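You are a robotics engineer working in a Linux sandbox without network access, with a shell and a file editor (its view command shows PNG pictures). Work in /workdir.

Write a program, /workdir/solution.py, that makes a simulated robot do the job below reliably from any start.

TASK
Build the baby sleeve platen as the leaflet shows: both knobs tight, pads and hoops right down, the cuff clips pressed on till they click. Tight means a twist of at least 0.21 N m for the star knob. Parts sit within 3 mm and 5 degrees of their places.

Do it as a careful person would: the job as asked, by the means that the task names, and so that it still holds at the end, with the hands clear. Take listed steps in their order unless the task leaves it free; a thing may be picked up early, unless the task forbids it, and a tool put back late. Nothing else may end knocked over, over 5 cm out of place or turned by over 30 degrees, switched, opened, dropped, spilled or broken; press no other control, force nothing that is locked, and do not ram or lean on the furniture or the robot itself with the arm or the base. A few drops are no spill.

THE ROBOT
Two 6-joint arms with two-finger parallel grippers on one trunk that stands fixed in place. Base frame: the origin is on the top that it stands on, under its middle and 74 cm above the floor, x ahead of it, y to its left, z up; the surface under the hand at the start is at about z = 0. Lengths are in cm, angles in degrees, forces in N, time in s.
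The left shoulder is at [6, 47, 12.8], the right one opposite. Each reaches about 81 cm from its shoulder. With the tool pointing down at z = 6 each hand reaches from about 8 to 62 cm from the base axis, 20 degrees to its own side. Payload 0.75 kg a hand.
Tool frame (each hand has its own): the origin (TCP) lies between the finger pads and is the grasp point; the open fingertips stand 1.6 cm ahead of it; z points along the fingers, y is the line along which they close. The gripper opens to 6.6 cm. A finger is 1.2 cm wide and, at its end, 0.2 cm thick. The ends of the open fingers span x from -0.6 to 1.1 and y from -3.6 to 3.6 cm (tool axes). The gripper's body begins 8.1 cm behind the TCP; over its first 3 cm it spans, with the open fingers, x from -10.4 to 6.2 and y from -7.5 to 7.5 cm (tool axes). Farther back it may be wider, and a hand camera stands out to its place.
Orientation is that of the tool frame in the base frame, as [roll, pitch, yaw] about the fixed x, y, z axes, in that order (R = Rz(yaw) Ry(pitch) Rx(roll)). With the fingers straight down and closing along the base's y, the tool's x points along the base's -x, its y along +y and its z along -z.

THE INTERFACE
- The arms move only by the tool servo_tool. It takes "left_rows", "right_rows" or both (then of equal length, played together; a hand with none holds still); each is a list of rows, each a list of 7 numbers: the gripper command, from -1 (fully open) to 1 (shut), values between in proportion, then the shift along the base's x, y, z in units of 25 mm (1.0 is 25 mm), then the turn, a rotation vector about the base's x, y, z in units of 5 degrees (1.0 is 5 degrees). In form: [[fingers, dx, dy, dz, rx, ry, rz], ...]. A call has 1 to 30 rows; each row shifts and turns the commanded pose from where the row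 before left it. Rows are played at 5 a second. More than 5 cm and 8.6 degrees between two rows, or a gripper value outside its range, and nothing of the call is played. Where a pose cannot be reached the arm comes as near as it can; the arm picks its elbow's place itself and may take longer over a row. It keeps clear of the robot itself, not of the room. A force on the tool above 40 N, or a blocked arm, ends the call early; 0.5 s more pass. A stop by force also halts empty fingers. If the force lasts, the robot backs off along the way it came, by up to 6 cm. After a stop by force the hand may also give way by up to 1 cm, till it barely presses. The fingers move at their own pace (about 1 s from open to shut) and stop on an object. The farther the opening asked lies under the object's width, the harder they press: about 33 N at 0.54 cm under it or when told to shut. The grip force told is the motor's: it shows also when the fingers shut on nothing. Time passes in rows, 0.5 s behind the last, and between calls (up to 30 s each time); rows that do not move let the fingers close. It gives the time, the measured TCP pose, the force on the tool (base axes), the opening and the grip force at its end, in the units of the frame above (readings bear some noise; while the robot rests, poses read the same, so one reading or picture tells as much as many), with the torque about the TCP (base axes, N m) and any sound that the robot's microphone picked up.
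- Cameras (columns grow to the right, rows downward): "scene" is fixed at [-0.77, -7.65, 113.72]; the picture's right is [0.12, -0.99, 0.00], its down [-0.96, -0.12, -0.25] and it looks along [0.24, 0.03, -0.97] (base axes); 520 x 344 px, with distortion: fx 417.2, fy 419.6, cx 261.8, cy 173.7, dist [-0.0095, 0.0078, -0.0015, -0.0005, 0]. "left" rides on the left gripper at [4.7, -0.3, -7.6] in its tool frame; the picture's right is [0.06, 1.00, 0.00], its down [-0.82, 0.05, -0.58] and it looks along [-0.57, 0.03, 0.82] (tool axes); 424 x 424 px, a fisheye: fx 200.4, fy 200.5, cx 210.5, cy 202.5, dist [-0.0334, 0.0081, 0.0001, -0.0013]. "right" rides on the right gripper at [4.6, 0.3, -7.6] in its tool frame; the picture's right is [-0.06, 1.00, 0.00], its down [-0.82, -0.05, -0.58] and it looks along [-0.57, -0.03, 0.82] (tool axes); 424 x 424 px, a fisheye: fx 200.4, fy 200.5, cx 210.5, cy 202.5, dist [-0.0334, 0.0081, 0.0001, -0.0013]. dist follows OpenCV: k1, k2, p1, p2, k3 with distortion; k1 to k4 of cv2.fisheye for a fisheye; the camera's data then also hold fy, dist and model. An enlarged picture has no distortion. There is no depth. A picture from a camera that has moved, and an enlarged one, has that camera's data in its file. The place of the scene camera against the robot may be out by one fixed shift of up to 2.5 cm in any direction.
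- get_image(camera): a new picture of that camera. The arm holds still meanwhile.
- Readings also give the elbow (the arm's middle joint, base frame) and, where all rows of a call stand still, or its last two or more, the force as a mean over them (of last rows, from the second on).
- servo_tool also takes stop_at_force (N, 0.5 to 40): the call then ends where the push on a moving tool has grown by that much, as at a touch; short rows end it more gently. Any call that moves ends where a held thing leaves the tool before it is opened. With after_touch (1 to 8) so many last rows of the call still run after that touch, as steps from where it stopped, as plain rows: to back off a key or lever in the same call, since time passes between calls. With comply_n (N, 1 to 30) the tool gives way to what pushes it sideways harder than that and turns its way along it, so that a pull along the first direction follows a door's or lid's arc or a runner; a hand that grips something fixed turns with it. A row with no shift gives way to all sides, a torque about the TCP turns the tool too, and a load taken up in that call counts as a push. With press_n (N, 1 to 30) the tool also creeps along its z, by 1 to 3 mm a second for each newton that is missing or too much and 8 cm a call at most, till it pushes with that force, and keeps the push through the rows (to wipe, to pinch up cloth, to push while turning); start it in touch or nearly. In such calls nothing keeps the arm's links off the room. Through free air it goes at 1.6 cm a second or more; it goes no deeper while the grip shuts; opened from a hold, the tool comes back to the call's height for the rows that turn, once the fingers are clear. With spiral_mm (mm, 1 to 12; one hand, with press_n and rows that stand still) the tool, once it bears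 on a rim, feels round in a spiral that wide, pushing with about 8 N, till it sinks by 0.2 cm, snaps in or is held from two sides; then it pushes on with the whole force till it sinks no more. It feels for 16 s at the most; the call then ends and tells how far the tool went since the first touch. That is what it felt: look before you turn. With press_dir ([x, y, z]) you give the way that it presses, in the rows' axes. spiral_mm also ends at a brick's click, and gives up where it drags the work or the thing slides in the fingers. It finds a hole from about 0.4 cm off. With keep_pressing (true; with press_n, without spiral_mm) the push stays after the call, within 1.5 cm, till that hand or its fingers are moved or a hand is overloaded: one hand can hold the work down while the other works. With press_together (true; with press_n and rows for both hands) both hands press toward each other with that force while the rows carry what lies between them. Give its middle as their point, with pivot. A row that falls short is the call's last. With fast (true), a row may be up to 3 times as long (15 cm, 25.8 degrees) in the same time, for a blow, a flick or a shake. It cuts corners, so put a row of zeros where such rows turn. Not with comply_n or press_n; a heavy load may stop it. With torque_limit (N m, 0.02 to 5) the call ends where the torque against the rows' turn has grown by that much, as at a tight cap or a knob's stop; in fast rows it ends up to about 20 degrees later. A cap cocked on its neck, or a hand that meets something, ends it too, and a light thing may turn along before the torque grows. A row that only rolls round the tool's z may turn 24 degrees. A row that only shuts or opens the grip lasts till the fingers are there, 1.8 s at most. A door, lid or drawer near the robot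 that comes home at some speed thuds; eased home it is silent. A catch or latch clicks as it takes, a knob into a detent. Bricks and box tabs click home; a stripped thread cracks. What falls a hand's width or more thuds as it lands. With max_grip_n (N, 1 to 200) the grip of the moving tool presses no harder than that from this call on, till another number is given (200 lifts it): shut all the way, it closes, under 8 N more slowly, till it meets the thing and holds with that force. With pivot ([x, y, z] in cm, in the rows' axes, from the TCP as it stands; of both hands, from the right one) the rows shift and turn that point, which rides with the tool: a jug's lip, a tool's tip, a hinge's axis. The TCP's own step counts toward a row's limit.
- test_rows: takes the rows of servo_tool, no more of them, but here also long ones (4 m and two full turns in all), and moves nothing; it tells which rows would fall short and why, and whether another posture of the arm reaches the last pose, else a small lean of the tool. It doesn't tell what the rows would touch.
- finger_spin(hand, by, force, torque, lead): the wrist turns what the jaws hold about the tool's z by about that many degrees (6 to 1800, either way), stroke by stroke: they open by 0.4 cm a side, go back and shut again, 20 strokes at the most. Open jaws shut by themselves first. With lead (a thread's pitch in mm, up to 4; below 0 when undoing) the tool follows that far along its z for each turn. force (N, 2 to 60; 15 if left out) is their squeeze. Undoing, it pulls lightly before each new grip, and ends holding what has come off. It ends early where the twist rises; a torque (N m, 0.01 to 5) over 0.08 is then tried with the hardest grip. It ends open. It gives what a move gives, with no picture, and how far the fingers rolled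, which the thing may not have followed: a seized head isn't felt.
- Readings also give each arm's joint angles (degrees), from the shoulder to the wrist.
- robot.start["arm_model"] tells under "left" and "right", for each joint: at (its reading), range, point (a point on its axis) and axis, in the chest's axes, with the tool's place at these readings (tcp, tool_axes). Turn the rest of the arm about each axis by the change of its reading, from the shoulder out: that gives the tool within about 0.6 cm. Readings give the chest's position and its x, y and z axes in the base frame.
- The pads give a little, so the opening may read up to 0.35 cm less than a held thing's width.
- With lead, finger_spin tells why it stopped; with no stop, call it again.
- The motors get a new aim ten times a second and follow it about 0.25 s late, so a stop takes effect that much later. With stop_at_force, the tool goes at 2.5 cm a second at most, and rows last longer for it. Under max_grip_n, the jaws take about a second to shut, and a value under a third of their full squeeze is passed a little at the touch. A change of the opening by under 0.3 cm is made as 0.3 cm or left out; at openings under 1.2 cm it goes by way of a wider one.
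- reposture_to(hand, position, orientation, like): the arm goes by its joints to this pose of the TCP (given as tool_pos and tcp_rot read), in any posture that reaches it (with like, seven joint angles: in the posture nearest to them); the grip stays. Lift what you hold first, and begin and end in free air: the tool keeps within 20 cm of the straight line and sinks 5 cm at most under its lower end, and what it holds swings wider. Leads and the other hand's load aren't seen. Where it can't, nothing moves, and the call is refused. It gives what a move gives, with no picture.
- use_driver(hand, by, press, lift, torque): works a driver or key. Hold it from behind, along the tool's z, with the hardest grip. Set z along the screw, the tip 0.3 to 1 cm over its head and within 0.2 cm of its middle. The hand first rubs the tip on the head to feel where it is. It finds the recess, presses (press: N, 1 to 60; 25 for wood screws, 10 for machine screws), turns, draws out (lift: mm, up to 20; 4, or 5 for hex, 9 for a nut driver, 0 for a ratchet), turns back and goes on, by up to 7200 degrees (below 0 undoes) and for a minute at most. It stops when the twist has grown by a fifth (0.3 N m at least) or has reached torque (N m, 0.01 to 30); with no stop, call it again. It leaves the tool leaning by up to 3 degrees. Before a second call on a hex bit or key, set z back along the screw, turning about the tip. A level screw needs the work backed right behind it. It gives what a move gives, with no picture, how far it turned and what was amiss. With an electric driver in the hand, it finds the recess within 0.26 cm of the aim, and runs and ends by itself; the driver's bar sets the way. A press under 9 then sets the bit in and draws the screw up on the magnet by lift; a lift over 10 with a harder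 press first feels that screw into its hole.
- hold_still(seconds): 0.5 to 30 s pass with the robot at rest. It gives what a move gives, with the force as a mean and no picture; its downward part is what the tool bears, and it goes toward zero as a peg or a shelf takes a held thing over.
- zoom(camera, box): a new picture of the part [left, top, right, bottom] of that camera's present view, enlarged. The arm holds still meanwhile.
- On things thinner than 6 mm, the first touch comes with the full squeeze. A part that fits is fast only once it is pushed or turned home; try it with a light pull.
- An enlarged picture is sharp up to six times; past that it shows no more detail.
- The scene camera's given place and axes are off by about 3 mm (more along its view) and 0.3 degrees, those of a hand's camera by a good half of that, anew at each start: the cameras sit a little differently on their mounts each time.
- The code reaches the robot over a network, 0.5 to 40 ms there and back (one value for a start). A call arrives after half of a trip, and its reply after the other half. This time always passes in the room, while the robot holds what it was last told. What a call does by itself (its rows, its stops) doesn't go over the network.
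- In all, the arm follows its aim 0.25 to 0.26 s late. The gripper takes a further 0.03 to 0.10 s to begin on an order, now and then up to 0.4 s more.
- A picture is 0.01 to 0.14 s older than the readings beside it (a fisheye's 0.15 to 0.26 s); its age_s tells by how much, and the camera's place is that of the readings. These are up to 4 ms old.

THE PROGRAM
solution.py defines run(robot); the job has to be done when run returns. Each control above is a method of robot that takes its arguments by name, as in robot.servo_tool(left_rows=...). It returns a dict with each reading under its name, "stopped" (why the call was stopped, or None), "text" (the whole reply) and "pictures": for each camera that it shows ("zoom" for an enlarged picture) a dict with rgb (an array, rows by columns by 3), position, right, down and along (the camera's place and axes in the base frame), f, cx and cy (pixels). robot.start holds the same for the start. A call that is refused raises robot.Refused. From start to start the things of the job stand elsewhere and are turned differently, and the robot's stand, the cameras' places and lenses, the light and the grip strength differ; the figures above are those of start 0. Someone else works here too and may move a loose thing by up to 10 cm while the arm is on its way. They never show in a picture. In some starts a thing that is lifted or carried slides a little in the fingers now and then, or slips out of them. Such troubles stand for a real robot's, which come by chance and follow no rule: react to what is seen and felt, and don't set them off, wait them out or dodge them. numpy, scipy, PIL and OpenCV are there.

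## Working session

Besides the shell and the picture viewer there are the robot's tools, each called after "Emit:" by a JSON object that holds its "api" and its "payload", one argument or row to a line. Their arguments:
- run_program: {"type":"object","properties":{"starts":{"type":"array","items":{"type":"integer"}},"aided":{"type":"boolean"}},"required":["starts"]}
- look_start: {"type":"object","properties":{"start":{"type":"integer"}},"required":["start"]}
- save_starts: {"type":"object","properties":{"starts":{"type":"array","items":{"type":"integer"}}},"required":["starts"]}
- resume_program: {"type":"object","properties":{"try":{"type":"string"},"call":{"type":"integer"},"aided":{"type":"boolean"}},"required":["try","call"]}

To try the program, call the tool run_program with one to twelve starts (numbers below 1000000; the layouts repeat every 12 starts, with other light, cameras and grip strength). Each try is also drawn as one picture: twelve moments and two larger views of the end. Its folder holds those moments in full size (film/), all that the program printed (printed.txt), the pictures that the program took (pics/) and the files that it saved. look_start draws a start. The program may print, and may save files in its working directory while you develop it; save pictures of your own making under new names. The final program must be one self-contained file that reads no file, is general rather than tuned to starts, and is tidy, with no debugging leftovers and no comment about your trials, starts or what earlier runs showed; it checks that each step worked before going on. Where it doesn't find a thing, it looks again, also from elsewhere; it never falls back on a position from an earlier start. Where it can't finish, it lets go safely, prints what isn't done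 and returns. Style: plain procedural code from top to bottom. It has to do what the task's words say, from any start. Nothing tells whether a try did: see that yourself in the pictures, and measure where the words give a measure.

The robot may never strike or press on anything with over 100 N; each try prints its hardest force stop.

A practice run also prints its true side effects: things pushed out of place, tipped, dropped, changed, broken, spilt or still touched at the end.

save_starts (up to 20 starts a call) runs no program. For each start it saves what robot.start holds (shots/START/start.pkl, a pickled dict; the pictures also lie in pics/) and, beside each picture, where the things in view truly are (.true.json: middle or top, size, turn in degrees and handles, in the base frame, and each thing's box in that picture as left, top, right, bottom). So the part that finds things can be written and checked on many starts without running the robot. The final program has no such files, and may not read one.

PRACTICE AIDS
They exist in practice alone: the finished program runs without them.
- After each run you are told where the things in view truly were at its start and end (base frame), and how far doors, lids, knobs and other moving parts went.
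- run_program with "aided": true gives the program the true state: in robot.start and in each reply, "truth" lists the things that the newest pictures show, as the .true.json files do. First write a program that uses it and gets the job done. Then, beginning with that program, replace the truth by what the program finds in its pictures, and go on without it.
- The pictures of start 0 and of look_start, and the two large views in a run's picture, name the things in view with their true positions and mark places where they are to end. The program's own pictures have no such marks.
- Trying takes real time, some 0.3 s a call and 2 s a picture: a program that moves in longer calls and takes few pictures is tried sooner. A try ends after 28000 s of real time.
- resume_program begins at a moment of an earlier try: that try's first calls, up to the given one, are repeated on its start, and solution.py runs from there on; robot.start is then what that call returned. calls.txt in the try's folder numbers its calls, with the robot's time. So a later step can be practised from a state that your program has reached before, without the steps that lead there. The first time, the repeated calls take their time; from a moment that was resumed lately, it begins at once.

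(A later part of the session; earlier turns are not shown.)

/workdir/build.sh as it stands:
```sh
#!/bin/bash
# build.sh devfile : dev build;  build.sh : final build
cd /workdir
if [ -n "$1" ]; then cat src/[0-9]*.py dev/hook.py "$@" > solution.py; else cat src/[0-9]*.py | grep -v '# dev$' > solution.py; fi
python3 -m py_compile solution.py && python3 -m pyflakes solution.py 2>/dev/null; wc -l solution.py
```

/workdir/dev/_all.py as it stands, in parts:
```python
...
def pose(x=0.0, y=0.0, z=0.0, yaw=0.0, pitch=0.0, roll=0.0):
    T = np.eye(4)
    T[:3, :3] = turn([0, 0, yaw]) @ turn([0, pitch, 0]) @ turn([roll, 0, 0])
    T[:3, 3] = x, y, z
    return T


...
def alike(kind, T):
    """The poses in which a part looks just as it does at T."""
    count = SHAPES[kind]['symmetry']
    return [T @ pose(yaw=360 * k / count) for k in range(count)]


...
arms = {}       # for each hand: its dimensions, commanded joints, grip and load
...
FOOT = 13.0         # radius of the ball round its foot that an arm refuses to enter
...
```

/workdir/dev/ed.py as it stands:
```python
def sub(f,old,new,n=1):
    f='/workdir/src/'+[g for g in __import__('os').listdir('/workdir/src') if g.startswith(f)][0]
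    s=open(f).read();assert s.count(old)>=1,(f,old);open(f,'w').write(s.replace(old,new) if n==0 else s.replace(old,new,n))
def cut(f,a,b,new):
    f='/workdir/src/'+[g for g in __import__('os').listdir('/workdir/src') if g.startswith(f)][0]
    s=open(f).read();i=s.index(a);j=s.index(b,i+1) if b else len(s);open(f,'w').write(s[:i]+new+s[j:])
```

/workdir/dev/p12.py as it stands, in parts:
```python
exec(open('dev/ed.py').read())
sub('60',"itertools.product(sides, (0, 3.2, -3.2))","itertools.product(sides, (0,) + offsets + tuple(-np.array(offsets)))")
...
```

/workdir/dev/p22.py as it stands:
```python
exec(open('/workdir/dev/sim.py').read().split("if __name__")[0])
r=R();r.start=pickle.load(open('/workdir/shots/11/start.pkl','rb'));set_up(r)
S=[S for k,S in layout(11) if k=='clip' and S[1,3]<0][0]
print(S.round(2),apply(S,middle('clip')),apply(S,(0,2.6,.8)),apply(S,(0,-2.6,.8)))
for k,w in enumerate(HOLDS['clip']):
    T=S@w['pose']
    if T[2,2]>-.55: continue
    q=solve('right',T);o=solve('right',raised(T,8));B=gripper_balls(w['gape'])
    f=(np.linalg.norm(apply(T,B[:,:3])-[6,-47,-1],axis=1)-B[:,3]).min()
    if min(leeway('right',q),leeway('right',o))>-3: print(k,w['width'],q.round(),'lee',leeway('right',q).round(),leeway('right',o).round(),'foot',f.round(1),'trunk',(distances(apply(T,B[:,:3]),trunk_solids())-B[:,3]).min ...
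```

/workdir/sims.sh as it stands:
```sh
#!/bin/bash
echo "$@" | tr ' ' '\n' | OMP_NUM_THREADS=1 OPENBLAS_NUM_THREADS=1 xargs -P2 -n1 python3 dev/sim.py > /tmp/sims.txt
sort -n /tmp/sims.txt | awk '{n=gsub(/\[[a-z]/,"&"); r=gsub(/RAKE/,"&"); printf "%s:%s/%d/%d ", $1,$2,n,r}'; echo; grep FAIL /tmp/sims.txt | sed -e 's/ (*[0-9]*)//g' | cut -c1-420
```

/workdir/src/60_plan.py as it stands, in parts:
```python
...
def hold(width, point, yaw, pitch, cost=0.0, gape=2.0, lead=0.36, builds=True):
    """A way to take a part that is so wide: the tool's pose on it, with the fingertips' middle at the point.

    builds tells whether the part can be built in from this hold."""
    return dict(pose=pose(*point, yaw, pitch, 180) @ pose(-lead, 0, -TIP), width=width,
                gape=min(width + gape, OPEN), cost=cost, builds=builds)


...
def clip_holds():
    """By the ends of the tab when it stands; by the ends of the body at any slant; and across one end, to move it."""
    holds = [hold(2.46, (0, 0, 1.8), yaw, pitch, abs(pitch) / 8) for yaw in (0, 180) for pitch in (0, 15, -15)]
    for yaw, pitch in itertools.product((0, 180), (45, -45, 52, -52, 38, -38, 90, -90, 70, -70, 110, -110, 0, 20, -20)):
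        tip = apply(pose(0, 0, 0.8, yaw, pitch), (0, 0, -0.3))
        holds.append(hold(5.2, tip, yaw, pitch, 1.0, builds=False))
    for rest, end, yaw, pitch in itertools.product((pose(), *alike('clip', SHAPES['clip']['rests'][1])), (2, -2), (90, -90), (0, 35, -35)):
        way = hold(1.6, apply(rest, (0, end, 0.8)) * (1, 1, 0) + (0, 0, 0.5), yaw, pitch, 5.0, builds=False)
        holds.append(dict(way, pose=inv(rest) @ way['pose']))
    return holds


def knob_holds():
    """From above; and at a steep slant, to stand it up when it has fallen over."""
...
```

```bash
cd /workdir && diff dev/src_ctx8/40_world.py src/40_world.py; python3 dev/p22.py; cat dev/p23.py | head -40; cat dev/sim.py
```

```text
12c12
< FOOT = 11.2, 7.0    # radius and height of the room round its foot that an arm refuses to enter
---
> FOOT = 13.0         # radius of the ball round its foot that an arm refuses to enter
92,93c92,93
<     solids = [block(-3.8, 3.8, -3.8, 3.8, 0, 7), beam(np.array([0, 0, 5.0]), np.array([-19, 0, 56.0]), 2.5),
<               block(-24, -6, -9, 9, 55, 77), *octagon((0, 0), 5, 1)]
---
>     solids = [block(-3.8, 3.8, -3.8, 3.8, 0, 7), beam(np.array([0, 0, 5.0]), np.array([-16, 0, 56.0]), 2.5),
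>               block(-18, -10, -6, 6, 60, 74), *octagon((0, 0), 5, 1)]
137c137
<     on_tool = np.einsum('nij,pj->npi', T[:, :3, :3], balls[:, :3]) + T[:, None, :3, 3]
---
>     on_tool, as_read = (np.einsum('nij,pj->npi', S[:, :3, :3], balls[:, :3]) + S[:, None, :3, 3] for S in (T, forward(hand, q)))
142,144c142,143
<     foot = arms[hand]['shoulder'][:2] + belief['errors'][HANDS.index(hand), :2]
<     off_foot = np.maximum(np.linalg.norm(points[..., :2] - foot, axis=2) - FOOT[0], points[..., 2] - FOOT[1])
<     room = np.min([distances(points, solids), inside_sides(points) + OVERHANG, off_foot], 0)
---
>     room = np.minimum(distances(points, solids), inside_sides(points) + OVERHANG)
>     off_foot = np.linalg.norm(as_read - [*arms[hand]['shoulder'][:2], -1], axis=2) - FOOT
147c146
<     return (room - radii).min(1)
---
>     return np.minimum((room - radii).min(1), (off_foot - balls[:, 3])[:, :len(gripper_balls(OPEN))].min(1))
[[  0.   -0.6   0.8  12.9]
 [  0.    0.8   0.6 -36.8]
 [ -1.    0.    0.    0.8]
 [  0.    0.    0.    1. ]] [ 14.1 -36.    0.8] [ 12.2 -34.2   0.8] [ 15.1 -38.5   0.8]
9 5.2 [  44.    4.  140.    7.   73. -174.] lee -3.0 -1.0 foot 11.9 trunk 1.2 4.2
13 5.2 [  55.  -30.  161.   -0.   49. -159.] lee 12.0 12.0 foot 11.7 trunk -3.4 1.1
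15 5.2 [  47.  -11.  150.    5.   61. -170.] lee 1.0 3.0 foot 11.9 trunk -1.4 3.2
17 5.2 [  78.  -48.  172.  -20.   44. -122.] lee -3.0 -3.0 foot 8.8 trunk -3.0 -1.7
21 5.2 [ 43.  12. 136.   7.  77.   5.] lee 32.0 28.0 foot 11.9 trunk 1.2 4.5
23 5.2 [ 44.   6. 139.   7.  72.   6.] lee 31.0 31.0 foot 11.9 trunk 1.2 4.2
25 5.2 [ 43.  18. 133.   7.  82.   4.] lee 33.0 24.0 foot 12.0 trunk 1.2 4.6
27 5.2 [ 54. -28. 160.  -0.  48.  20.] lee 14.0 22.0 foot 11.7 trunk -0.3 -0.1
29 5.2 [ 47. -10. 149.   5.  60.  10.] lee 25.0 29.0 foot 11.9 trunk 1.2 2.8
31 5.2 [ 75. -47. 171. -19.  42.  53.] lee 1.0 1.0 foot 9.1 trunk -2.7 -2.0
48 1.6 [ 61. -27. 159.  -0.  48. 117.] lee 15.0 15.0 foot 11.5 trunk -1.7 0.1
50 1.6 [  8. -16. 163.  38.  56.  35.] lee 11.0 19.0 foot 8.3 trunk -2.7 -1.7
51 1.6 [ 63. -26. 159.   0.  48. -61.] lee 12.0 12.0 foot 11.6 trunk -1.2 0.1
52 1.6 [  10.  -18.  163.   39.   57. -142.] lee 11.0 20.0 foot 8.6 trunk -2.6 -2.2
54 1.6 [ 44. -31. 162.  -0.  49. 100.] lee 12.0 24.0 foot 10.3 trunk -2.4 0.1
56 1.6 [ -5. -11. 159.  31.  60.  28.] lee 15.0 23.0 foot 9.5 trunk -2.0 -0.8
57 1.6 [ 48. -30. 161.   0.  49. -76.] lee 13.0 24.0 foot 10.3 trunk -2.8 0.1
58 1.6 [  -4.  -13.  160.   31.   61. -150.] lee 14.0 23.0 foot 9.6 trunk -2.3 -1.1
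exec(open('/workdir/dev/p21.py').read().split("from scipy.opt")[0])
# low poses only: nearest fingertip radius against refusal
for lo,hi in ((0,1.5),(1.5,3),(3,5),(5,7),(7,9)):
    o=[]
    for T,y,q in zip(X,Y,Q):
        P=apply(T,B[:2*2*1+0,:3]) if 0 else apply(T,[[.36,3.4,1.6],[.36,-3.4,1.6]]);r=np.hypot(*P[:,:2].T);k=r.argmin()
        body=apply(T,B[B[:,3]>.5,:3]);rb=np.hypot(*body[:,:2].T).min()
        if lo<=P[k,2]<hi and r[k]<14.5 and rb>12: o.append((round(r[k],1),'X' if y else '.'))
    print(lo,hi,' '.join(f'{a}{b}' for a,b in sorted(o)))
# offline planner test: sim.py [layouts...]
import sys,glob,pickle,json,time,os
src=''.join(open(f).read() for f in sorted(glob.glob('/workdir/src/[0-9]*.py')))
src='\n'.join(l for l in src.split('\n') if not l.endswith('# dev') or (os.environ.get('V') and 'record(' not in l))
exec(compile(src,'/workdir/dev/_all.py','exec'));open('/workdir/dev/_all.py','w').write(src)
np.set_printoptions(suppress=True,precision=1,linewidth=200)
class R: pass
def layout(k):
    T={}
    for f in glob.glob(f'/workdir/shots/{k}/pics/*.true.json'):
        for t in json.load(open(f))['things']: T[(t['name'],tuple(t['centre']))]=t
    out=[]
    for t in T.values():
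        kind=t['name'].split()[-1]
        if kind not in SHAPES: continue
        S=pose(yaw=t['yaw']+(90 if kind=='bar' else 0))@SHAPES[kind]['rests'][int(t['tilt']>45)]
        S[:2,3]+=np.array(t['centre'][:2])-apply(S,middle(kind))[:2]
        if kind=='leaflet': S=pose(*t['centre'][:2],0,t['yaw'])@pose(0,-9.65)
        out.append((kind,S))
    if not any(k=='leaflet' for k,_ in out): out.append(('leaflet',pose(55,0,0,-90)))
    return out
def simulate(things,seed=None,start=0):
    r=R();r.start=pickle.load(open(f'/workdir/shots/{start}/start.pkl','rb'));set_up(r);setbacks.clear()
    rng=np.random.default_rng(seed)
    if seed is not None:
        belief['errors']=rng.normal(size=(2,13))*DOUBT*np.r_[1,1,1,.7,.7,.7,1,1,1,.5,.5,.5,.5]
    for kind,S in things: next(p for p in parts if p['kind']==kind and p['pose'] is None)['pose']=S
    for p in parts:
        while p['pose'] is None:
            S=pose(rng.uniform(20,50),rng.uniform(-50,50),0,rng.uniform(0,360))
            if distances(apply(S,SHAPES[p['kind']]['hull']),fixed_solids()).min()>3: p['pose']=S
    log=[];t0=time.process_time()
    for n in range(40):
        kind=next((k for k in ORDER if free_seats(k)),None)
        if kind is None: return True,log,time.process_time()-t0
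        plan=plan_move(kind)
        if plan['cost']==np.inf: log.append('STUCK %s %s'%(kind,[p['pose'][:2,3] for p in loose(kind)]));break
        p=plan['part']
        if 'rake' in plan:
            log.append('RAKE %s %s %.1f@%d %s(%.0f)'%(p['kind'],plan['hand'][0],plan['length'],180.1-lean(plan['touch']),gap(p['pose'],plan['target'])[[0,1,5]],plan['cost']));p['pose']=plan['target']
        elif plan['final']:
            p.update(home=True,seat=plan['target'],pose=the('base')['pose']@plan['target']);log.append('%s%s%.0f'%(p['kind'],plan['hand'][0].upper(),plan['cost']))
        else:
            log.append('[%s %s %d,%d (%.0f)]'%(p['kind'],plan['hand'][0],*plan['target'][:2,3],plan['cost']));p['pose']=plan['target']
    return False,log,time.process_time()-t0
def random_layout(seed):
    rng=np.random.default_rng(seed);pool={}
    for k in range(12):
        for kind,S in layout(k): pool.setdefault(kind,[]).append(S)
    r=R();r.start=pickle.load(open(f'/workdir/shots/0/start.pkl','rb'));set_up(r)
    while True:
        out=[];solids=trunk_solids()
        for kind,n in KIT.items():
            for j in range(n):
                for _ in range(300):
                    S=pool[kind][rng.integers(len(pool[kind]))]
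                    if kind not in('base','leaflet') and rng.random()<.5: S=pose(0,-2*S[1,3])@S@(pose() if lean(S)>10 else pose(yaw=-2*heading(S)))
                    S=moved(S,np.r_[rng.normal(size=2)*(.5 if kind=='leaflet' else 2),0,0,0,(rng.normal()*(2 if kind=='leaflet' else 20))+(180*rng.integers(2) if kind!='leaflet' else 0)])
                    if n==2 and kind!='pad' and (S[1,3]>0)!=j: continue
                    H=apply(S,SHAPES[kind]['hull'])
                    if distances(H,solids).min()>1.5 and H[:,0].min()>-6 and np.abs(H[:,1]).max()<54: break
                else: break
                out.append((kind,S));solids=np.concatenate([solids,placed(SHAPES[kind]['solids'],S)])
        if len(out)==15: return out
if __name__=='__main__':
    for a in sys.argv[1:]:
        k=int(a);ok,log,t=simulate(random_layout(k) if k>=1000 else layout(k),None if k<12 else k,k if k<1000 else 0)
        print(k,'OK' if ok else 'FAIL','%.0fs'%t,' '.join(log),flush=True)
```

```bash
cd /workdir && cat src/70_act.py src/80_job.py
```

```text
# ---------------------------------------------------------------- taking and putting down

def key_points(part, T):
    return apply(T, np.vstack([middle(part['kind']), RULES[part['kind']]['keys']]))


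def holding(hand):
    load = arms[hand]['load']
    return load is not None and abs(now[hand + '_grip_width'] - load['width']) < 0.6


def check_load(hand, pics):
    kind = arms[hand]['load']['kind']
    if not holding(hand):
        raise Trouble('the %s slipped out of the fingers' % kind)
    if not measure_load(hand, pics):
        raise Trouble("can't make out the %s in the fingers" % kind)


def load_points(hand):
    part = arms[hand]['load']
    return key_points(part, tool(hand) @ part['grip'])


def rise(robot, hand, height):
    """Lift the tool straight up; where it can't go so, by the shoulder alone."""
    goal = raised(tool(hand), height)
    if leeway(hand, solve(hand, goal)) > -2:
        stopped = shift(robot, hand, goal)
    else:
        angle = np.degrees(height / size((goal[:3, 3] - arms[hand]['shoulder'])[:2]))
        stopped = drive(robot, hand, [joints(hand) - [0, angle, 0, 0, 0, 0]], 2.0)
    if stopped:
        raise Trouble(stopped)


def close_in(robot, hand, part, S, opening):
    """Bring the fingers down to the pose S on a part, looking on the way.  Gives the part's pose as seen."""
    kind = part['kind']
    set_fingers(robot, hand, opening)
    travel(robot, hand, solve(hand, raised(part['pose'] @ S, OVER)))
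    top = apply(part['pose'], SHAPES[kind]['hull'])[:, 2].max()
    for height in (top + 1.2 - apply(part['pose'] @ S, FINGERTIP)[2], 0, None):
        view = look(robot, hand, [apply(part['pose'], middle(kind))])
        seen = measure(hand, view, part)
        if seen is None and not in_platen(part):
            seen = find_again(view, part)
        elif seen is None and (view['platen'] is None or kind == 'base'):
            raise Displaced('the platen is not where it was')
        elif seen is None:
            part.update(dict(tries=part['tries'] + 1) if part['fast'] else dict(seat=None, pose=None))
        if seen is None:
            raise Trouble('the %s is not where it was' % kind)
        if height is not None:
            steer(robot, hand, raised(seen @ S, height), FINGERTIP, 0.15 if height else 0.08)
    print('  closed in', gap(seen @ S, tool(hand)).round(2))  # dev
    if size(gap(seen @ S, tool(hand))[:3]) > 0.55:
        raise Trouble("the hand can't get to the %s" % kind)
    return seen


def rake(robot, hand, plan):
    """Draw a part along the table.  It has to be looked for afterwards."""
    part, way, touch = plan['part'], plan['rake'], plan['touch']
    behind = pose(*-way['run_up'] * way['direction']) @ touch
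    seen = close_in(robot, hand, part, behind, way['gape'])
    part['pose'] = None
    if not way['run_up'] and abs(set_fingers(robot, hand, 0) - way['width']) > 0.3:
        raise Trouble('the fingers missed the %s' % part['kind'])
    for length in [*np.linspace(0, plan['length'], int(plan['length']) + 2), plan['length']]:
        station, drag = seen @ raked(way, length), np.multiply(now[hand + '_wrist_force'], (1, 1, 0))
        if size(drag) > 25 or drive(robot, hand, [solve(hand, station @ touch)], 0.6, force=-drag):
            raise Trouble("the %s won't slide" % part['kind'])
        print('  raked', gap(station @ touch, tool(hand)).round(2), now[hand + '_wrist_force'], now[hand + '_grip_width'])  # dev
    if way['run_up']:
        shift(robot, hand, station @ behind)
    else:
        drive(robot, hand, [joints(hand)])
        set_fingers(robot, hand, way['gape'])
    rise(robot, hand, OVER)


def grasp(robot, hand, part, way, seen):
    """Shut the fingers on a part that is seen between them.  They centre it and square it up."""
    x, _, z, _, pitch, _ = gap(np.eye(4), inv(tool(hand)) @ seen @ way['pose'])
    grip = pose(x, 0, z, pitch=pitch) @ inv(way['pose'])
    part.update({'grip': grip, 'gripped': grip, 'first grip': grip, 'width': way['width']})
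    width = set_fingers(robot, hand, 0)
    print('  width', width, now[hand + '_finger_force'])  # dev
    if abs(width - way['width']) > 0.5:
        raise Trouble('the fingers missed the %s' % part['kind'])


def pick(robot, hand, part, way):
    """Take a loose part by this hold, and lift it."""
    grasp(robot, hand, part, way, close_in(robot, hand, part, way['pose'], way['gape']))
    if part['kind'] == 'riser' and part['source'] is not None and abs(now[hand + '_grip_width'] + 0.03 - way['width']) > 0.11:
        part['pose'] = rolled_over(part, part['pose']) if way['width'] < RISER else part['pose'] @ inv(ON_SIDE)
        raise Trouble('the riser lies another way round')
    arms[hand]['load'], part['source'] = part, part['pose'][:3, 3]
    rise(robot, hand, OVER)
    check_load(hand, photograph(robot, hand, load_points(hand)))


def let_go(robot, hand):
    """Open the fingers a little, and lift them clear; if one is under the part, draw them out first."""
    set_fingers(robot, hand, now[hand + '_grip_width'] + 1.0)
    arms[hand]['load'] = None
    if abs(tool(hand)[2, 1]) > 0.5:
        shift(robot, hand, tool(hand) @ pose(z=-3), 0.6)
    rise(robot, hand, 5)
    set_fingers(robot, hand, OPEN)


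def lower(robot, hand, goal, limit=7.0, step=0.9, wobble=0.0):
    """Take the tool down to the goal in short steps, or till it bears on something."""
    for _ in range(int(gap(goal, tool(hand))[2] / step) + 4):
        left = gap(goal, tool(hand))[2]
        if left < 0.08:
            break
        stopped = shift(robot, hand, raised(goal, max(left - step, -0.05)), 0.05 if wobble else 0.5, touch=3.5, wobble=wobble, rest=0)
        print('    lower', gap(goal, tool(hand)).round(2), now[hand + '_wrist_force'], stopped)  # dev
        if stopped or push(hand) > limit:
            break


def press(robot, hand, force):
    """Push straight down with the fingertips from where they bear, and ease off again.  Tells whether something clicked."""
    clicked = False
    for share in (0.35, 0.55, 0.7, 0.85, 1, 1):
        if share > 0.6 or force > 15:
            drive(robot, hand, [joints(hand)], 0.2, force=(0, 0, -share * force), rest=2)
            print('    press', tool(hand)[:3, 3].round(2), end='')  # dev
            show(hand)  # dev
            if clicked:
                break
            clicked = 'snap' in now['text'] or 'click' in now['text']
    drive(robot, hand, [joints(hand)], 0.2, force=(0, 0, -0.5), rest=2)
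    return clicked or 'snap' in now['text']


def put_down(robot, hand, place):
    """Set what the hand holds down on the table.  A part that has tipped in the fingers tips back as it meets the top."""
    part = arms[hand]['load']
    travel(robot, hand, solve(hand, raised(place @ inv(part['first grip']), OVER)))
    view = look(robot, hand, load_points(hand))
    if not holding(hand):
        raise Trouble('the %s slipped out of the fingers' % part['kind'])
    level = measure_load(hand, view['pics']) and size(gap(part['grip'], part['first grip'])[3:]) < 8
    goal = view['left_over'] @ place @ inv(part['grip' if level else 'first grip'])
    steer(robot, hand, raised(goal, 1.0), within=0.3)
    lower(robot, hand, raised(goal, -0.6), 8, 0.4)
    part['pose'] = place if place is part['pose'] else laid(part['kind'], place)
    let_go(robot, hand)


# ---------------------------------------------------------------- building in

FINE = (0.3, 0.15, 0.08, 0.05)
GRAZE = 0.2             # edges that pass so near to something are taken to be hidden
PRESSES = dict(hoop=12, clip=30)        # N; the other parts get 6
TWIST = 0.38            # N m as read, with the wrist's own friction in it
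NUDGES = ((0, 0), (0, 0), (0.18, 0), (-0.18, 0), (0, 0.18), (0, -0.18))      # where to try when a part won't go on


def guides(kind, T):
    return apply(raised(T, RULES[kind]['entry']), RULES[kind]['keys'])


def best_view(hand, kind, seat, near, tried):
    """The tool pose beside near, and away from the tried ones, from which the camera tells most about the seat's guides."""
    support = support_of(kind, seat)
    shape, T, solids = SHAPES[support['kind']], seat_pose(kind, seat), placed(solids_of(resting(support)), pose(), GRAZE)
    poses = np.array([pose(*turn([0, 0, heading(T)]) @ step) @ near for step in lattice((-6, 6, -6, 6, 0, 3), 3)])
    q = solve(hand, poses)
    poses = poses[(leeway(hand, q) > 1) & (clearance(hand, q, obstacles(hand), tool_balls(hand)) > 1.5)]
    costs = []
    for P in poses:
        pic = dict(arms[hand]['lens'])
        stamp(hand, [pic], P)
        blockers = np.concatenate([pic['robot'], solids, load_solids(hand, P), placed(shape['solids'], support['pose'], -0.03)])
        _, points, uv, normal = seen_edges(pic, shape, support['pose'], blockers)
        variance = 0
        for guide in guides(kind, T):
            rows = edge_rows(pic, points, uv, normal, guide)[1]
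            variance += np.trace(np.linalg.inv(np.linalg.inv(spread(0.3, 0.3, 0.2, 0.5, 0.5, 1.5)) + rows.T @ rows / 3)[:2, :2])
        repeats = sum(size(gap(P, before)[:3]) < 2 for before in tried)
        costs.append(variance / len(RULES[kind]['keys']) + (0.007 * size(gap(near, P)[:3])) ** 2 + 0.01 * repeats)
    print('  view', len(poses) and (gap(near, poses[np.argmin(costs)])[:2].round(1), np.sqrt(min(costs)).round(2)))  # dev
    return poses[np.argmin(costs)] if costs else near


def fit_seat(hand, pics, some, known, expected, doubt, reaches):
    """A seat's pose as these parts of the platen show it in the pictures, and its covariance; as expected if they don't."""
    blockers = np.concatenate([placed(solids_of(resting(*some)), expected @ inv(known), GRAZE), load_solids(hand, tool(hand))])
    bodies = bodies_of(some, known) if len(some) > 1 else [(group_of(some, known), np.zeros((6, 6)))]
    seen, found, share, count, _ = fit_bodies(pics, bodies, expected, doubt, blockers, reaches)
    record('support', hand, pics, [(group_of(some, known), seen)], blockers)  # dev
    print('  support', len(some), gap(expected, seen).round(2), round(share, 2), count, np.sqrt(np.diag(found)).round(2))  # dev
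    return (seen, found) if share > 0.5 and count > 25 else (expected, doubt)


def seat_in_view(hand, view, kind, seat, *but):
    """A seat's pose in a view that shows the platen, and its covariance: by the whole platen, then by the seat's guides."""
    known = seat_pose(kind, seat)
    seen, doubt = fit_seat(hand, view['pics'], list(filter(in_platen, resting(*but))), known, view['platen'] @ known,
                           spread(0.2, 0.2, 0.15, 0.5, 0.5, 0.8), FINE[:3])
    play = spread(0.06, 0.15 if RULES[kind]['on'] == 'bed' else 0.06, 0.04, 0.2, 0.2, 0.5, axes=seen)
    return fit_seat(hand, view['pics'], [support_of(kind, seat)], known, seen, doubt + play, FINE if RULES[kind]['on'] == 'bed' else FINE[1:])


def sight_seat(robot, hand, kind, seat, tried):
    """Look at a seat from where it shows best.  Gives its pose as seen, and the covariance."""
    part = arms[hand]['load']
    for _ in range(3):
        known = seat_pose(kind, seat)
        tried.append(best_view(hand, kind, seat, raised(known, RULES[kind]['entry'] + 3.5) @ inv(part['grip']), tried))
        travel(robot, hand, solve(hand, tried[-1]))
        view = look(robot, hand, [*guides(kind, known), *load_points(hand)])
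        check_load(hand, view['pics'])
        if view['platen'] is not None:
            return seat_in_view(hand, view, kind, seat)
    raise Displaced("can't make out the seat of the %s" % kind)


def sight_again(robot, hand, seat, seen, doubt):
    """Look at the held part and its seat once more, after a short move.  Gives the seat's pose and covariance."""
    part = arms[hand]['load']
    kind = part['kind']
    pics = photograph(robot, hand, [*guides(kind, seen), *load_points(hand)])
    check_load(hand, pics)
    doubt = doubt + spread(0.04, 0.04, 0.04, 0.1, 0.1, 0.1)
    return fit_seat(hand, pics, [support_of(kind, seat)], seat_pose(kind, seat), seen, doubt, FINE[1:])


def misfit(kind, state):
    """How far a part's keys lie beside their guides at most, and how high the highest is, given its pose on the seat."""
    keys = RULES[kind]['keys']
    off = apply(state, keys) - keys
    print('  state', off.round(2).tolist(), gap(np.eye(4), state)[3:].round(1))  # dev
    return np.linalg.norm(off[:, :2], axis=1).max(), off[:, 2].max()


def on_guides(kind, state):
    """Whether a part with this pose on its seat has been taken by its guides."""
    beside, above = misfit(kind, state)
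    return beside < 0.4 and above < 0.6 * RULES[kind]['entry'] + 0.6 * (kind in ('knob', 'clip'))


def slide_on(robot, hand, seat):
    """Lower the held part onto its guides."""
    part = arms[hand]['load']
    kind = part['kind']
    rule, tried = RULES[kind], []
    for nudge in NUDGES:
        seen, doubt = sight_seat(robot, hand, kind, seat, tried)
        steer(robot, hand, raised(seen, rule['entry'] + 1.3) @ inv(part['grip']), within=0.3)
        seen, doubt = sight_again(robot, hand, seat, seen, 2 * doubt)
        aim, lead = seen @ pose(*nudge), apply(part['grip'], rule['lead'])
        steer(robot, hand, raised(aim, rule['entry'] + 0.3) @ inv(part['grip']), lead, 0.1)
        drive(robot, hand, [trimmed(hand, raised(aim, rule['entry'] - 0.22) @ inv(part['grip']), lead)], 0.005, touch=3.5, wobble=0.22)
        print('    entered', (apply(tool(hand), lead) - apply(raised(aim, rule['entry']), rule['lead'])).round(2), now[hand + '_wrist_force'])  # dev
        unsettle(0.1)
        for height in rule['stages']:
            lower(robot, hand, raised(aim, height) @ inv(part['grip']), wobble=0.16)
            seen, doubt = sight_again(robot, hand, seat, seen, doubt)
            beside, above = misfit(kind, inv(seen) @ tool(hand) @ part['grip'])
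            if beside > 0.45 or above > height + rule['slack']:
                break
        else:
            return
        rise(robot, hand, rule['entry'] + 2 - min(above, rule['entry']))
    raise Trouble("the %s won't go onto its seat" % kind)


def both_sides(hand, T):
    """Joints for two looks at a thing at T, from either side of where the hand is."""
    for side in (1, -1):
        steps = side * np.array([(0, 5, 0), (3, 4, 0), (-3, 4, 0), (0, 3, 0), (4, 0, 0), (0, 0, 0)])
        q = solve(hand, np.array([pose(*T[:3, :3] @ step) @ tool(hand) for step in steps]))
        good = (leeway(hand, q) > 1) & (clearance(hand, q, obstacles(hand), tool_balls(hand)) > 1.5)
        yield q[np.r_[good[:-1], True].argmax()]


def inspect(robot, hand, part):
    """Look at a built-in part from two sides.  Tells whether it is right down; if it is off its guides, it counts as loose."""
    kind, seat, pics = part['kind'], part['seat'], []
    for q in list(both_sides(hand, part['pose'])):
        travel(robot, hand, q)
        view = look(robot, hand, key_points(part, part['pose']))
        if view['platen'] is not None:
            onto_seat = inv(seat_in_view(hand, view, kind, seat, part)[0])
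            pics += [carried_over(pic, onto_seat) for pic in view['pics']]
    known = seat_pose(kind, seat)
    state, share = fit_part(pics, kind, inv(known) @ part['pose'], spread(0.3, 0.3, 0.4, 3, 3, 10), solids_of(resting(part), inv(known)))
    record('inspect', hand, pics, [([(kind, pose())], state)], solids_of(resting(part), inv(known)))  # dev
    if share < 0.5:
        return False
    beside, above = misfit(kind, state)
    if not part['fast'] and not on_guides(kind, state):
        part.update(seat=None, pose=known @ state)
    elif kind == 'knob':
        part['seat'] = seat @ pose(yaw=heading(state))
    return beside < 0.25 and above < 0.18


def free_roll(hand):
    """The least and the greatest roll of the wrist that the tool can go to from where it is."""
    q = np.tile(joints(hand), (57, 1))
    q[:, 5] = np.linspace(-168, 168, len(q))
    solids = np.concatenate([solids_of([p for p in resting() if p['seat'] is None and p['kind'] != 'base']), trunk_solids()])
    blocked = q[clearance(hand, q, solids, gripper_balls(4.0)) < 1, 5] - joints(hand)[5]
    return (max(joints(hand)[5] + blocked[blocked < 0].max(initial=-999) + 6, -168),
            min(joints(hand)[5] + blocked[blocked > 0].min(initial=999) - 6, 168))


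def twist(hand):
    """The torque against tightening, N m."""
    return now[hand + '_ft_torque'][2]


def tighten(robot, hand):
    """Turn a knob that has begun to bind on in small steps.  Tells whether it got tight."""
    twists = [0]
    while len(twists) < 25 and joints(hand)[5] < 171:
        roll(robot, hand, 0.9, 1, rest=2)
        twists.append(now[hand + '_ft_torque'][2])
        if np.mean(twists[-2:]) > TWIST:
            break
    print('  twists', twists)  # dev
    return np.mean(sorted(twists)[-3:]) > TWIST - 0.06


def screw_down(robot, hand, part):
    """Turn a knob that is gripped on its stud down, stroke by stroke, till it is tight."""
    way = HOLDS['knob'][0]
    for _ in range(30):
        least, greatest = free_roll(hand)
        drive(robot, hand, [joints(hand)], 0.2, force=(0, 0, -8), rest=0)
        stopped = roll(robot, hand, max(greatest - joints(hand)[5], 0), 5, torque_limit=0.25)
        print('  stroke', joints(hand)[5].round(), tool(hand)[:3, 3].round(2), now[hand + '_wrist_force'], now[hand + '_ft_torque'], bool(stopped))  # dev
        unsettle(0.15)
        if stopped and tighten(robot, hand):
            return
        knob = tool(hand) @ part['grip']
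        set_fingers(robot, hand, 4.2)
        roll(robot, hand, -72 * ((joints(hand)[5] - least - 20) // 72), 15)
        knob = min(alike('knob', knob), key=lambda S: size(gap(S @ way['pose'], tool(hand))[3:]))
        pics = photograph(robot, hand, [apply(knob, middle('knob'))])
        seen, share = fit_part(pics, 'knob', knob, spread(0.3, 0.3, 0.1, 1, 1, 10), NO_SOLIDS)
        record('knob', hand, pics, [([('knob', pose())], seen)])  # dev
        print('  knob', gap(knob, seen).round(2), round(share, 2), seen[:3, 3].round(2))  # dev
        if share < 0.5:
            raise Trouble("can't make out the knob on its stud")
        steer(robot, hand, pose(*seen[:3, 3], heading(seen)) @ way['pose'], within=0.1)
        grasp(robot, hand, part, way, seen)
    raise Trouble("the knob won't get tight")


def drive_home(robot, hand, part):
    """Screw or press home a built-in part that the fingers hold or bear on; then let go, and look at it."""
    kind = part['kind']
    part['tries'] += 1
    unsettle(0.15)
    if kind == 'knob':
        screw_down(robot, hand, part)
        part['fast'] = True
    else:
        part['fast'] |= press(robot, hand, PRESSES.get(kind, 6)) and kind == 'clip'
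    let_go(robot, hand)
    part['home'] = inspect(robot, hand, part) and (part['fast'] or kind != 'clip')
    truths(robot, hand, part['kind'])  # dev


def build_in(robot, hand, seat):
    """Put the held part on its seat, and drive it home."""
    part = arms[hand]['load']
    slide_on(robot, hand, seat)
    part.update(seat=seat, pose=seat_pose(part['kind'], seat), sway=0.0, home=False, tries=0)
    arms[hand]['load'] = None
    checkpoint(part['kind'] + ' on', hand=hand)  # dev
    drive_home(robot, hand, part)


def fasten(robot, hand, part, way):
    """Go to a built-in part that isn't home yet, and drive it home."""
    if way['width']:
        grasp(robot, hand, part, way, close_in(robot, hand, part, way['pose'], way['gape']))
    else:
        seen = close_in(robot, hand, part, pose(z=0.4) @ way['pose'], way['gape'])
        lower(robot, hand, raised(seen @ way['pose'], -0.2), step=0.3)
    drive_home(robot, hand, part)


# ---------------------------------------------------------------- the job

KIT = dict(base=1, leaflet=1, bed=2, hoop=2, riser=2, bar=1, pad=2, knob=2, clip=2)
PATIENCE = 30           # so many steps may go wrong before the job is given up


def set_up(robot):
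    now.update(robot.start)
    parts[:] = [dict(kind=kind, pose=None, seat=None, sway=0.0, fast=False, home=False, tries=0, source=None)
                for kind, count in KIT.items() for _ in range(count)]
    scene.update(eye=np.array(now['pictures']['scene']['position']), lift=None, sides=[-53.0, 53.0])
    gains.clear()
    setbacks.clear()
    forget_errors()
    for hand in HANDS:
        set_up_arm(hand)
    find_sides(balanced(now['pictures']['scene'], white_gains(now['pictures']['scene']['rgb'])))


def carry_out(robot, plan):
    hand, part = plan['hand'], plan['part']
    print('PLAN', part['kind'], hand, plan['hold'], plan.get('final'), plan.get('target', pose())[:3, 3].round(1), round(plan['cost'], 1), 't', now['t'])  # dev
    make_ready(robot, hand)
    arms[hand]['busy'] = True
    if 'rake' in plan:
        rake(robot, hand, plan)
    elif 'way' in plan:
        fasten(robot, hand, part, plan['way'])
    else:
        pick(robot, hand, part, HOLDS[part['kind']][plan['hold']])
        checkpoint(part['kind'] + ' held', hand=hand, target=plan['target'])  # dev
        if plan['final']:
            build_in(robot, hand, plan['target'])
        else:
            put_down(robot, hand, plan['target'])
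    arms[hand]['busy'] = False


def draw_back(robot):
    """Lift a hand whose step went wrong off the work.  It keeps a loose part that it still holds."""
    for hand in HANDS:
        part = arms[hand]['load']
        if part is not None and not holding(hand):
            part.update(pose=None, seat=None)
        if arms[hand]['busy'] and (part is None or part['pose'] is None or in_platen(part)):
            let_go(robot, hand)
        elif arms[hand]['busy']:
            rise(robot, hand, max(OVER - apply(tool(hand) @ part['grip'], SHAPES[part['kind']]['hull'])[:, 2].min(), 2))
        arms[hand]['busy'] = False


def empty_hands(robot):
    """Put down what the hands hold: where it is easiest, or else where it came from."""
    for hand in HANDS:
        part = arms[hand]['load']
        if part is not None:
            arms[hand]['busy'] = True
            places = [part['pose'], *free_places(part, the('base')['pose'])]
            poses = np.array(places) @ inv(part['first grip'])
            costs = pose_costs(hand, poses, round(part['width'] + 1, 1), fixed_solids(part))
            put_down(robot, hand, places[np.argmin(costs + np.linalg.norm(poses[:, :3, 3] - tool(hand)[:3, 3], axis=1) / 8)])
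            arms[hand]['busy'] = False


def next_kind():
    return next((kind for kind in ORDER if free_seats(kind) or not all(map(finished, built(kind)))), None)


def take_stock(robot, lacking):
    """Look for parts if more than lacking are missing, or one that is needed now; then empty the hands."""
    kind = next_kind()
    if len(missing()) > lacking or (free_seats(kind) and not loose(kind)) or the('base')['pose'] is None:
        search(robot)
    if the('base')['pose'] is None:
        raise Trouble("can't find the base")
    for hand in HANDS:
        if not arms[hand]['calibrated']:
            make_ready(robot, hand)
    empty_hands(robot)


def work(robot):
    """Take step after step.  After one that went wrong, look again and plan anew."""
    troubles, lacking, displaced = 0, 0, False
    while next_kind() and troubles < PATIENCE:
        plan, kind = None, next_kind()
        try:
            checkpoint(kind)  # dev
            draw_back(robot)
            if displaced:
                displaced = False
                for hand in HANDS:
                    park(robot, hand)
                move_platen(None)
            take_stock(robot, lacking)
            lacking = len(missing())
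            plan = plan_move(kind)
            if plan['cost'] == np.inf:
                raise Trouble("can't find a way to go on with the %s" % kind)
            carry_out(robot, plan)
        except (Trouble, robot.Refused) as trouble:
            print('Trying again:', trouble)
            truths(robot, '', plan['part']['kind'] if plan and 'part' in plan else '')  # dev
            displaced = isinstance(trouble, Displaced)
            troubles += 1 if plan is None or plan['cost'] < np.inf else 5
            if plan and plan['cost'] < np.inf:
                key = plan['part']['kind'], plan['hand'], plan['hold']
                setbacks[key] = 2 * setbacks.get(key, 0) + 1


def stand_clear(robot):
    """Put down what is still held, and draw both arms in."""
    for step in (draw_back, empty_hands, draw_back, *[functools.partial(park, hand=hand) for hand in HANDS]):
        try:
            step(robot)
        except (Trouble, robot.Refused) as trouble:
            print('While clearing the hands:', trouble)


def run(robot):
    set_up(robot)
    work(robot)
    stand_clear(robot)
    for kind in ORDER:
        left = len(RULES[kind]['seats']) - sum(part['home'] for part in built(kind))
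        if left:
            print('Not done: %d of the %ss, not built in or not seen to be home' % (left, kind))
```

```bash
cd /workdir && cat > /tmp/e.py <<'EOF'
exec(open('dev/ed.py').read())
sub('40',"FOOT = 13.0         # radius of the ball round its foot that an arm refuses to enter","FOOT = 10.9, 7.0    # radius and height of the room round its foot that an arm refuses to enter")
sub('40',"    off_foot = np.linalg.norm(as_read - [*arms[hand]['shoulder'][:2], -1], axis=2) - FOOT\n","    off_foot = np.maximum(np.linalg.norm(as_read[..., :2] - arms[hand]['shoulder'][:2], axis=2) - FOOT[0], as_read[..., 2] - FOOT[1])\n")
cut('60','    """By the ends of the tab when','    holds = [hold(2.46','    """By the ends of the tab when it stands; and by the ends of the body at any slant, to move it."""\n')
cut('60',"    for rest, end, yaw, pitch in itertools.product((pose(), *alike('clip'","    return holds\n\n\ndef knob_holds","")
EOF
cat dev/ed.py; python3 /tmp/e.py; sed -n '/^def clip_holds/,/^def knob_holds/p' src/60_plan.py; ./sims.sh 11 107 119 111; cat /tmp/sims.txt | cut -c1-400
```

```text
def sub(f,old,new,n=1):
    f='/workdir/src/'+[g for g in __import__('os').listdir('/workdir/src') if g.startswith(f)][0]
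    s=open(f).read();assert s.count(old)>=1,(f,old);open(f,'w').write(s.replace(old,new) if n==0 else s.replace(old,new,n))
def cut(f,a,b,new):
    f='/workdir/src/'+[g for g in __import__('os').listdir('/workdir/src') if g.startswith(f)][0]
    s=open(f).read();i=s.index(a);j=s.index(b,i+1) if b else len(s);open(f,'w').write(s[:i]+new+s[j:])
def clip_holds():
    """By the ends of the tab when it stands; and by the ends of the body at any slant, to move it."""
    holds = [hold(2.46, (0, 0, 1.8), yaw, pitch, abs(pitch) / 8) for yaw in (0, 180) for pitch in (0, 15, -15)]
    for yaw, pitch in itertools.product((0, 180), (45, -45, 52, -52, 38, -38, 90, -90, 70, -70, 110, -110, 0, 20, -20)):
        tip = apply(pose(0, 0, 0.8, yaw, pitch), (0, 0, -0.3))
        holds.append(hold(5.2, tip, yaw, pitch, 1.0, builds=False))
    return holds


def knob_holds():
11:OK/9/1 107:OK/8/1 111:OK/4/1 119:OK/9/1 
107 OK 113s [riser l 36,36 (14)] [bed l 24,45 (13)] [pad r 27,-45 (15)] [pad r 18,-24 (15)] RAKE base l 13.0@40 [8.6 9.7 5.2](10) riserL3 riserR7 bedL3 bedR5 barL6 knobL2 [knob r 45,9 (25)] knobL4 padR3 padR7 hoopL4 hoopR4 [clip l 27,36 (14)] clipL2 [clip r 39,-12 (29)] [clip l 27,36 (16)] clipL2
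11 OK 120s [riser l 33,36 (14)] [bed l 24,48 (13)] [pad l 15,30 (14)] [pad r 27,-42 (15)] RAKE base l 11.0@40 [7.3 8.2 4.4](10) riserL3 riserR7 bedL3 bedR5 barL6 knobL2 [knob r 15,0 (28)] [knob l 27,39 (14)] knobL2 padL3 padR4 hoopL4 hoopR4 [clip l 27,36 (14)] clipL2 [clip r 27,-25 (30)] [clip l 27,36 (18)] clipL3
111 OK 32s RAKE pad r 2.5@15 [-2.5 -0.1  0. ](8) riserR3 riserL3 bedL4 [bed r 27,-36 (17)] bedR4 barL7 knobL3 knobR4 padL6 padR7 hoopL4 hoopR6 [clip l 27,36 (14)] clipL3 [clip r 27,-49 (26)] [clip r 27,-48 (14)] clipR3
119 OK 117s [riser l 33,36 (14)] [bed l 24,48 (13)] [pad l 15,30 (14)] [pad r 27,-48 (15)] RAKE base l 11.0@40 [7.3 8.2 4.4](10) riserL3 riserR7 bedL3 bedR5 barL6 knobL2 [knob r 15,0 (28)] [knob l 27,39 (14)] knobL2 padL3 padR4 hoopL4 hoopR4 [clip l 27,36 (14)] clipL2 [clip r 39,-12 (30)] [clip l 27,36 (17)] clipL3
```

```bash
cd /workdir && cat dev/opt.py dev/e14.py; cat ev.sh; ./build.sh dev/opt.py dev/e14.py; mkdir -p dev/src_ctx9 && cp src/* dev/src_ctx9/
```

```text
PATIENCE = 10
job = run


def run(robot):
    import sys
    global set_up
    robot = Counted(robot)
    out, sys.stdout = sys.stdout, open('out.txt', 'w', buffering=1)
    if 'STATE' in globals():
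        set_up = restore
    try:
        job(robot)
    except Stop:
        pass
    finally:
        save()
        sys.stdout = out
        print('next', next_kind(), [(p['kind'], p['tries']) for p in parts if p['kind'] in RULES and not (p['home'] and p['tries'] == 1)])
#!/bin/bash
# ev.sh run : events of runs
for d in runs/$1*/; do echo "== $d"; grep -n -e PLAN -e Trying -e Traceback -e Error -e 'Not done' -e REMARK ${A:+-e "$A"} $d/out.txt | grep -v -e 'heard: snap' -e 'torque against' | sed -e 's/  */ /g' -e 's/\[ /[/g' -e 's/(the readings.*//' -e 's/PLAN //' -e 's/ True .* t / t/' -e 's/ False / >/' -e 's/ None / /' -e 's/hand out of reach, approached as far as the arm can//' -e 's/left/L/; s/right/R/' | cut -c1-${W:-130} | awk '/REMARK/{if(++n>2)next} !/REMARK/{n=0} {printf "%s; ", $0} /Trying|REMARK/{printf "\n"}'; echo; done
2526 solution.py
```

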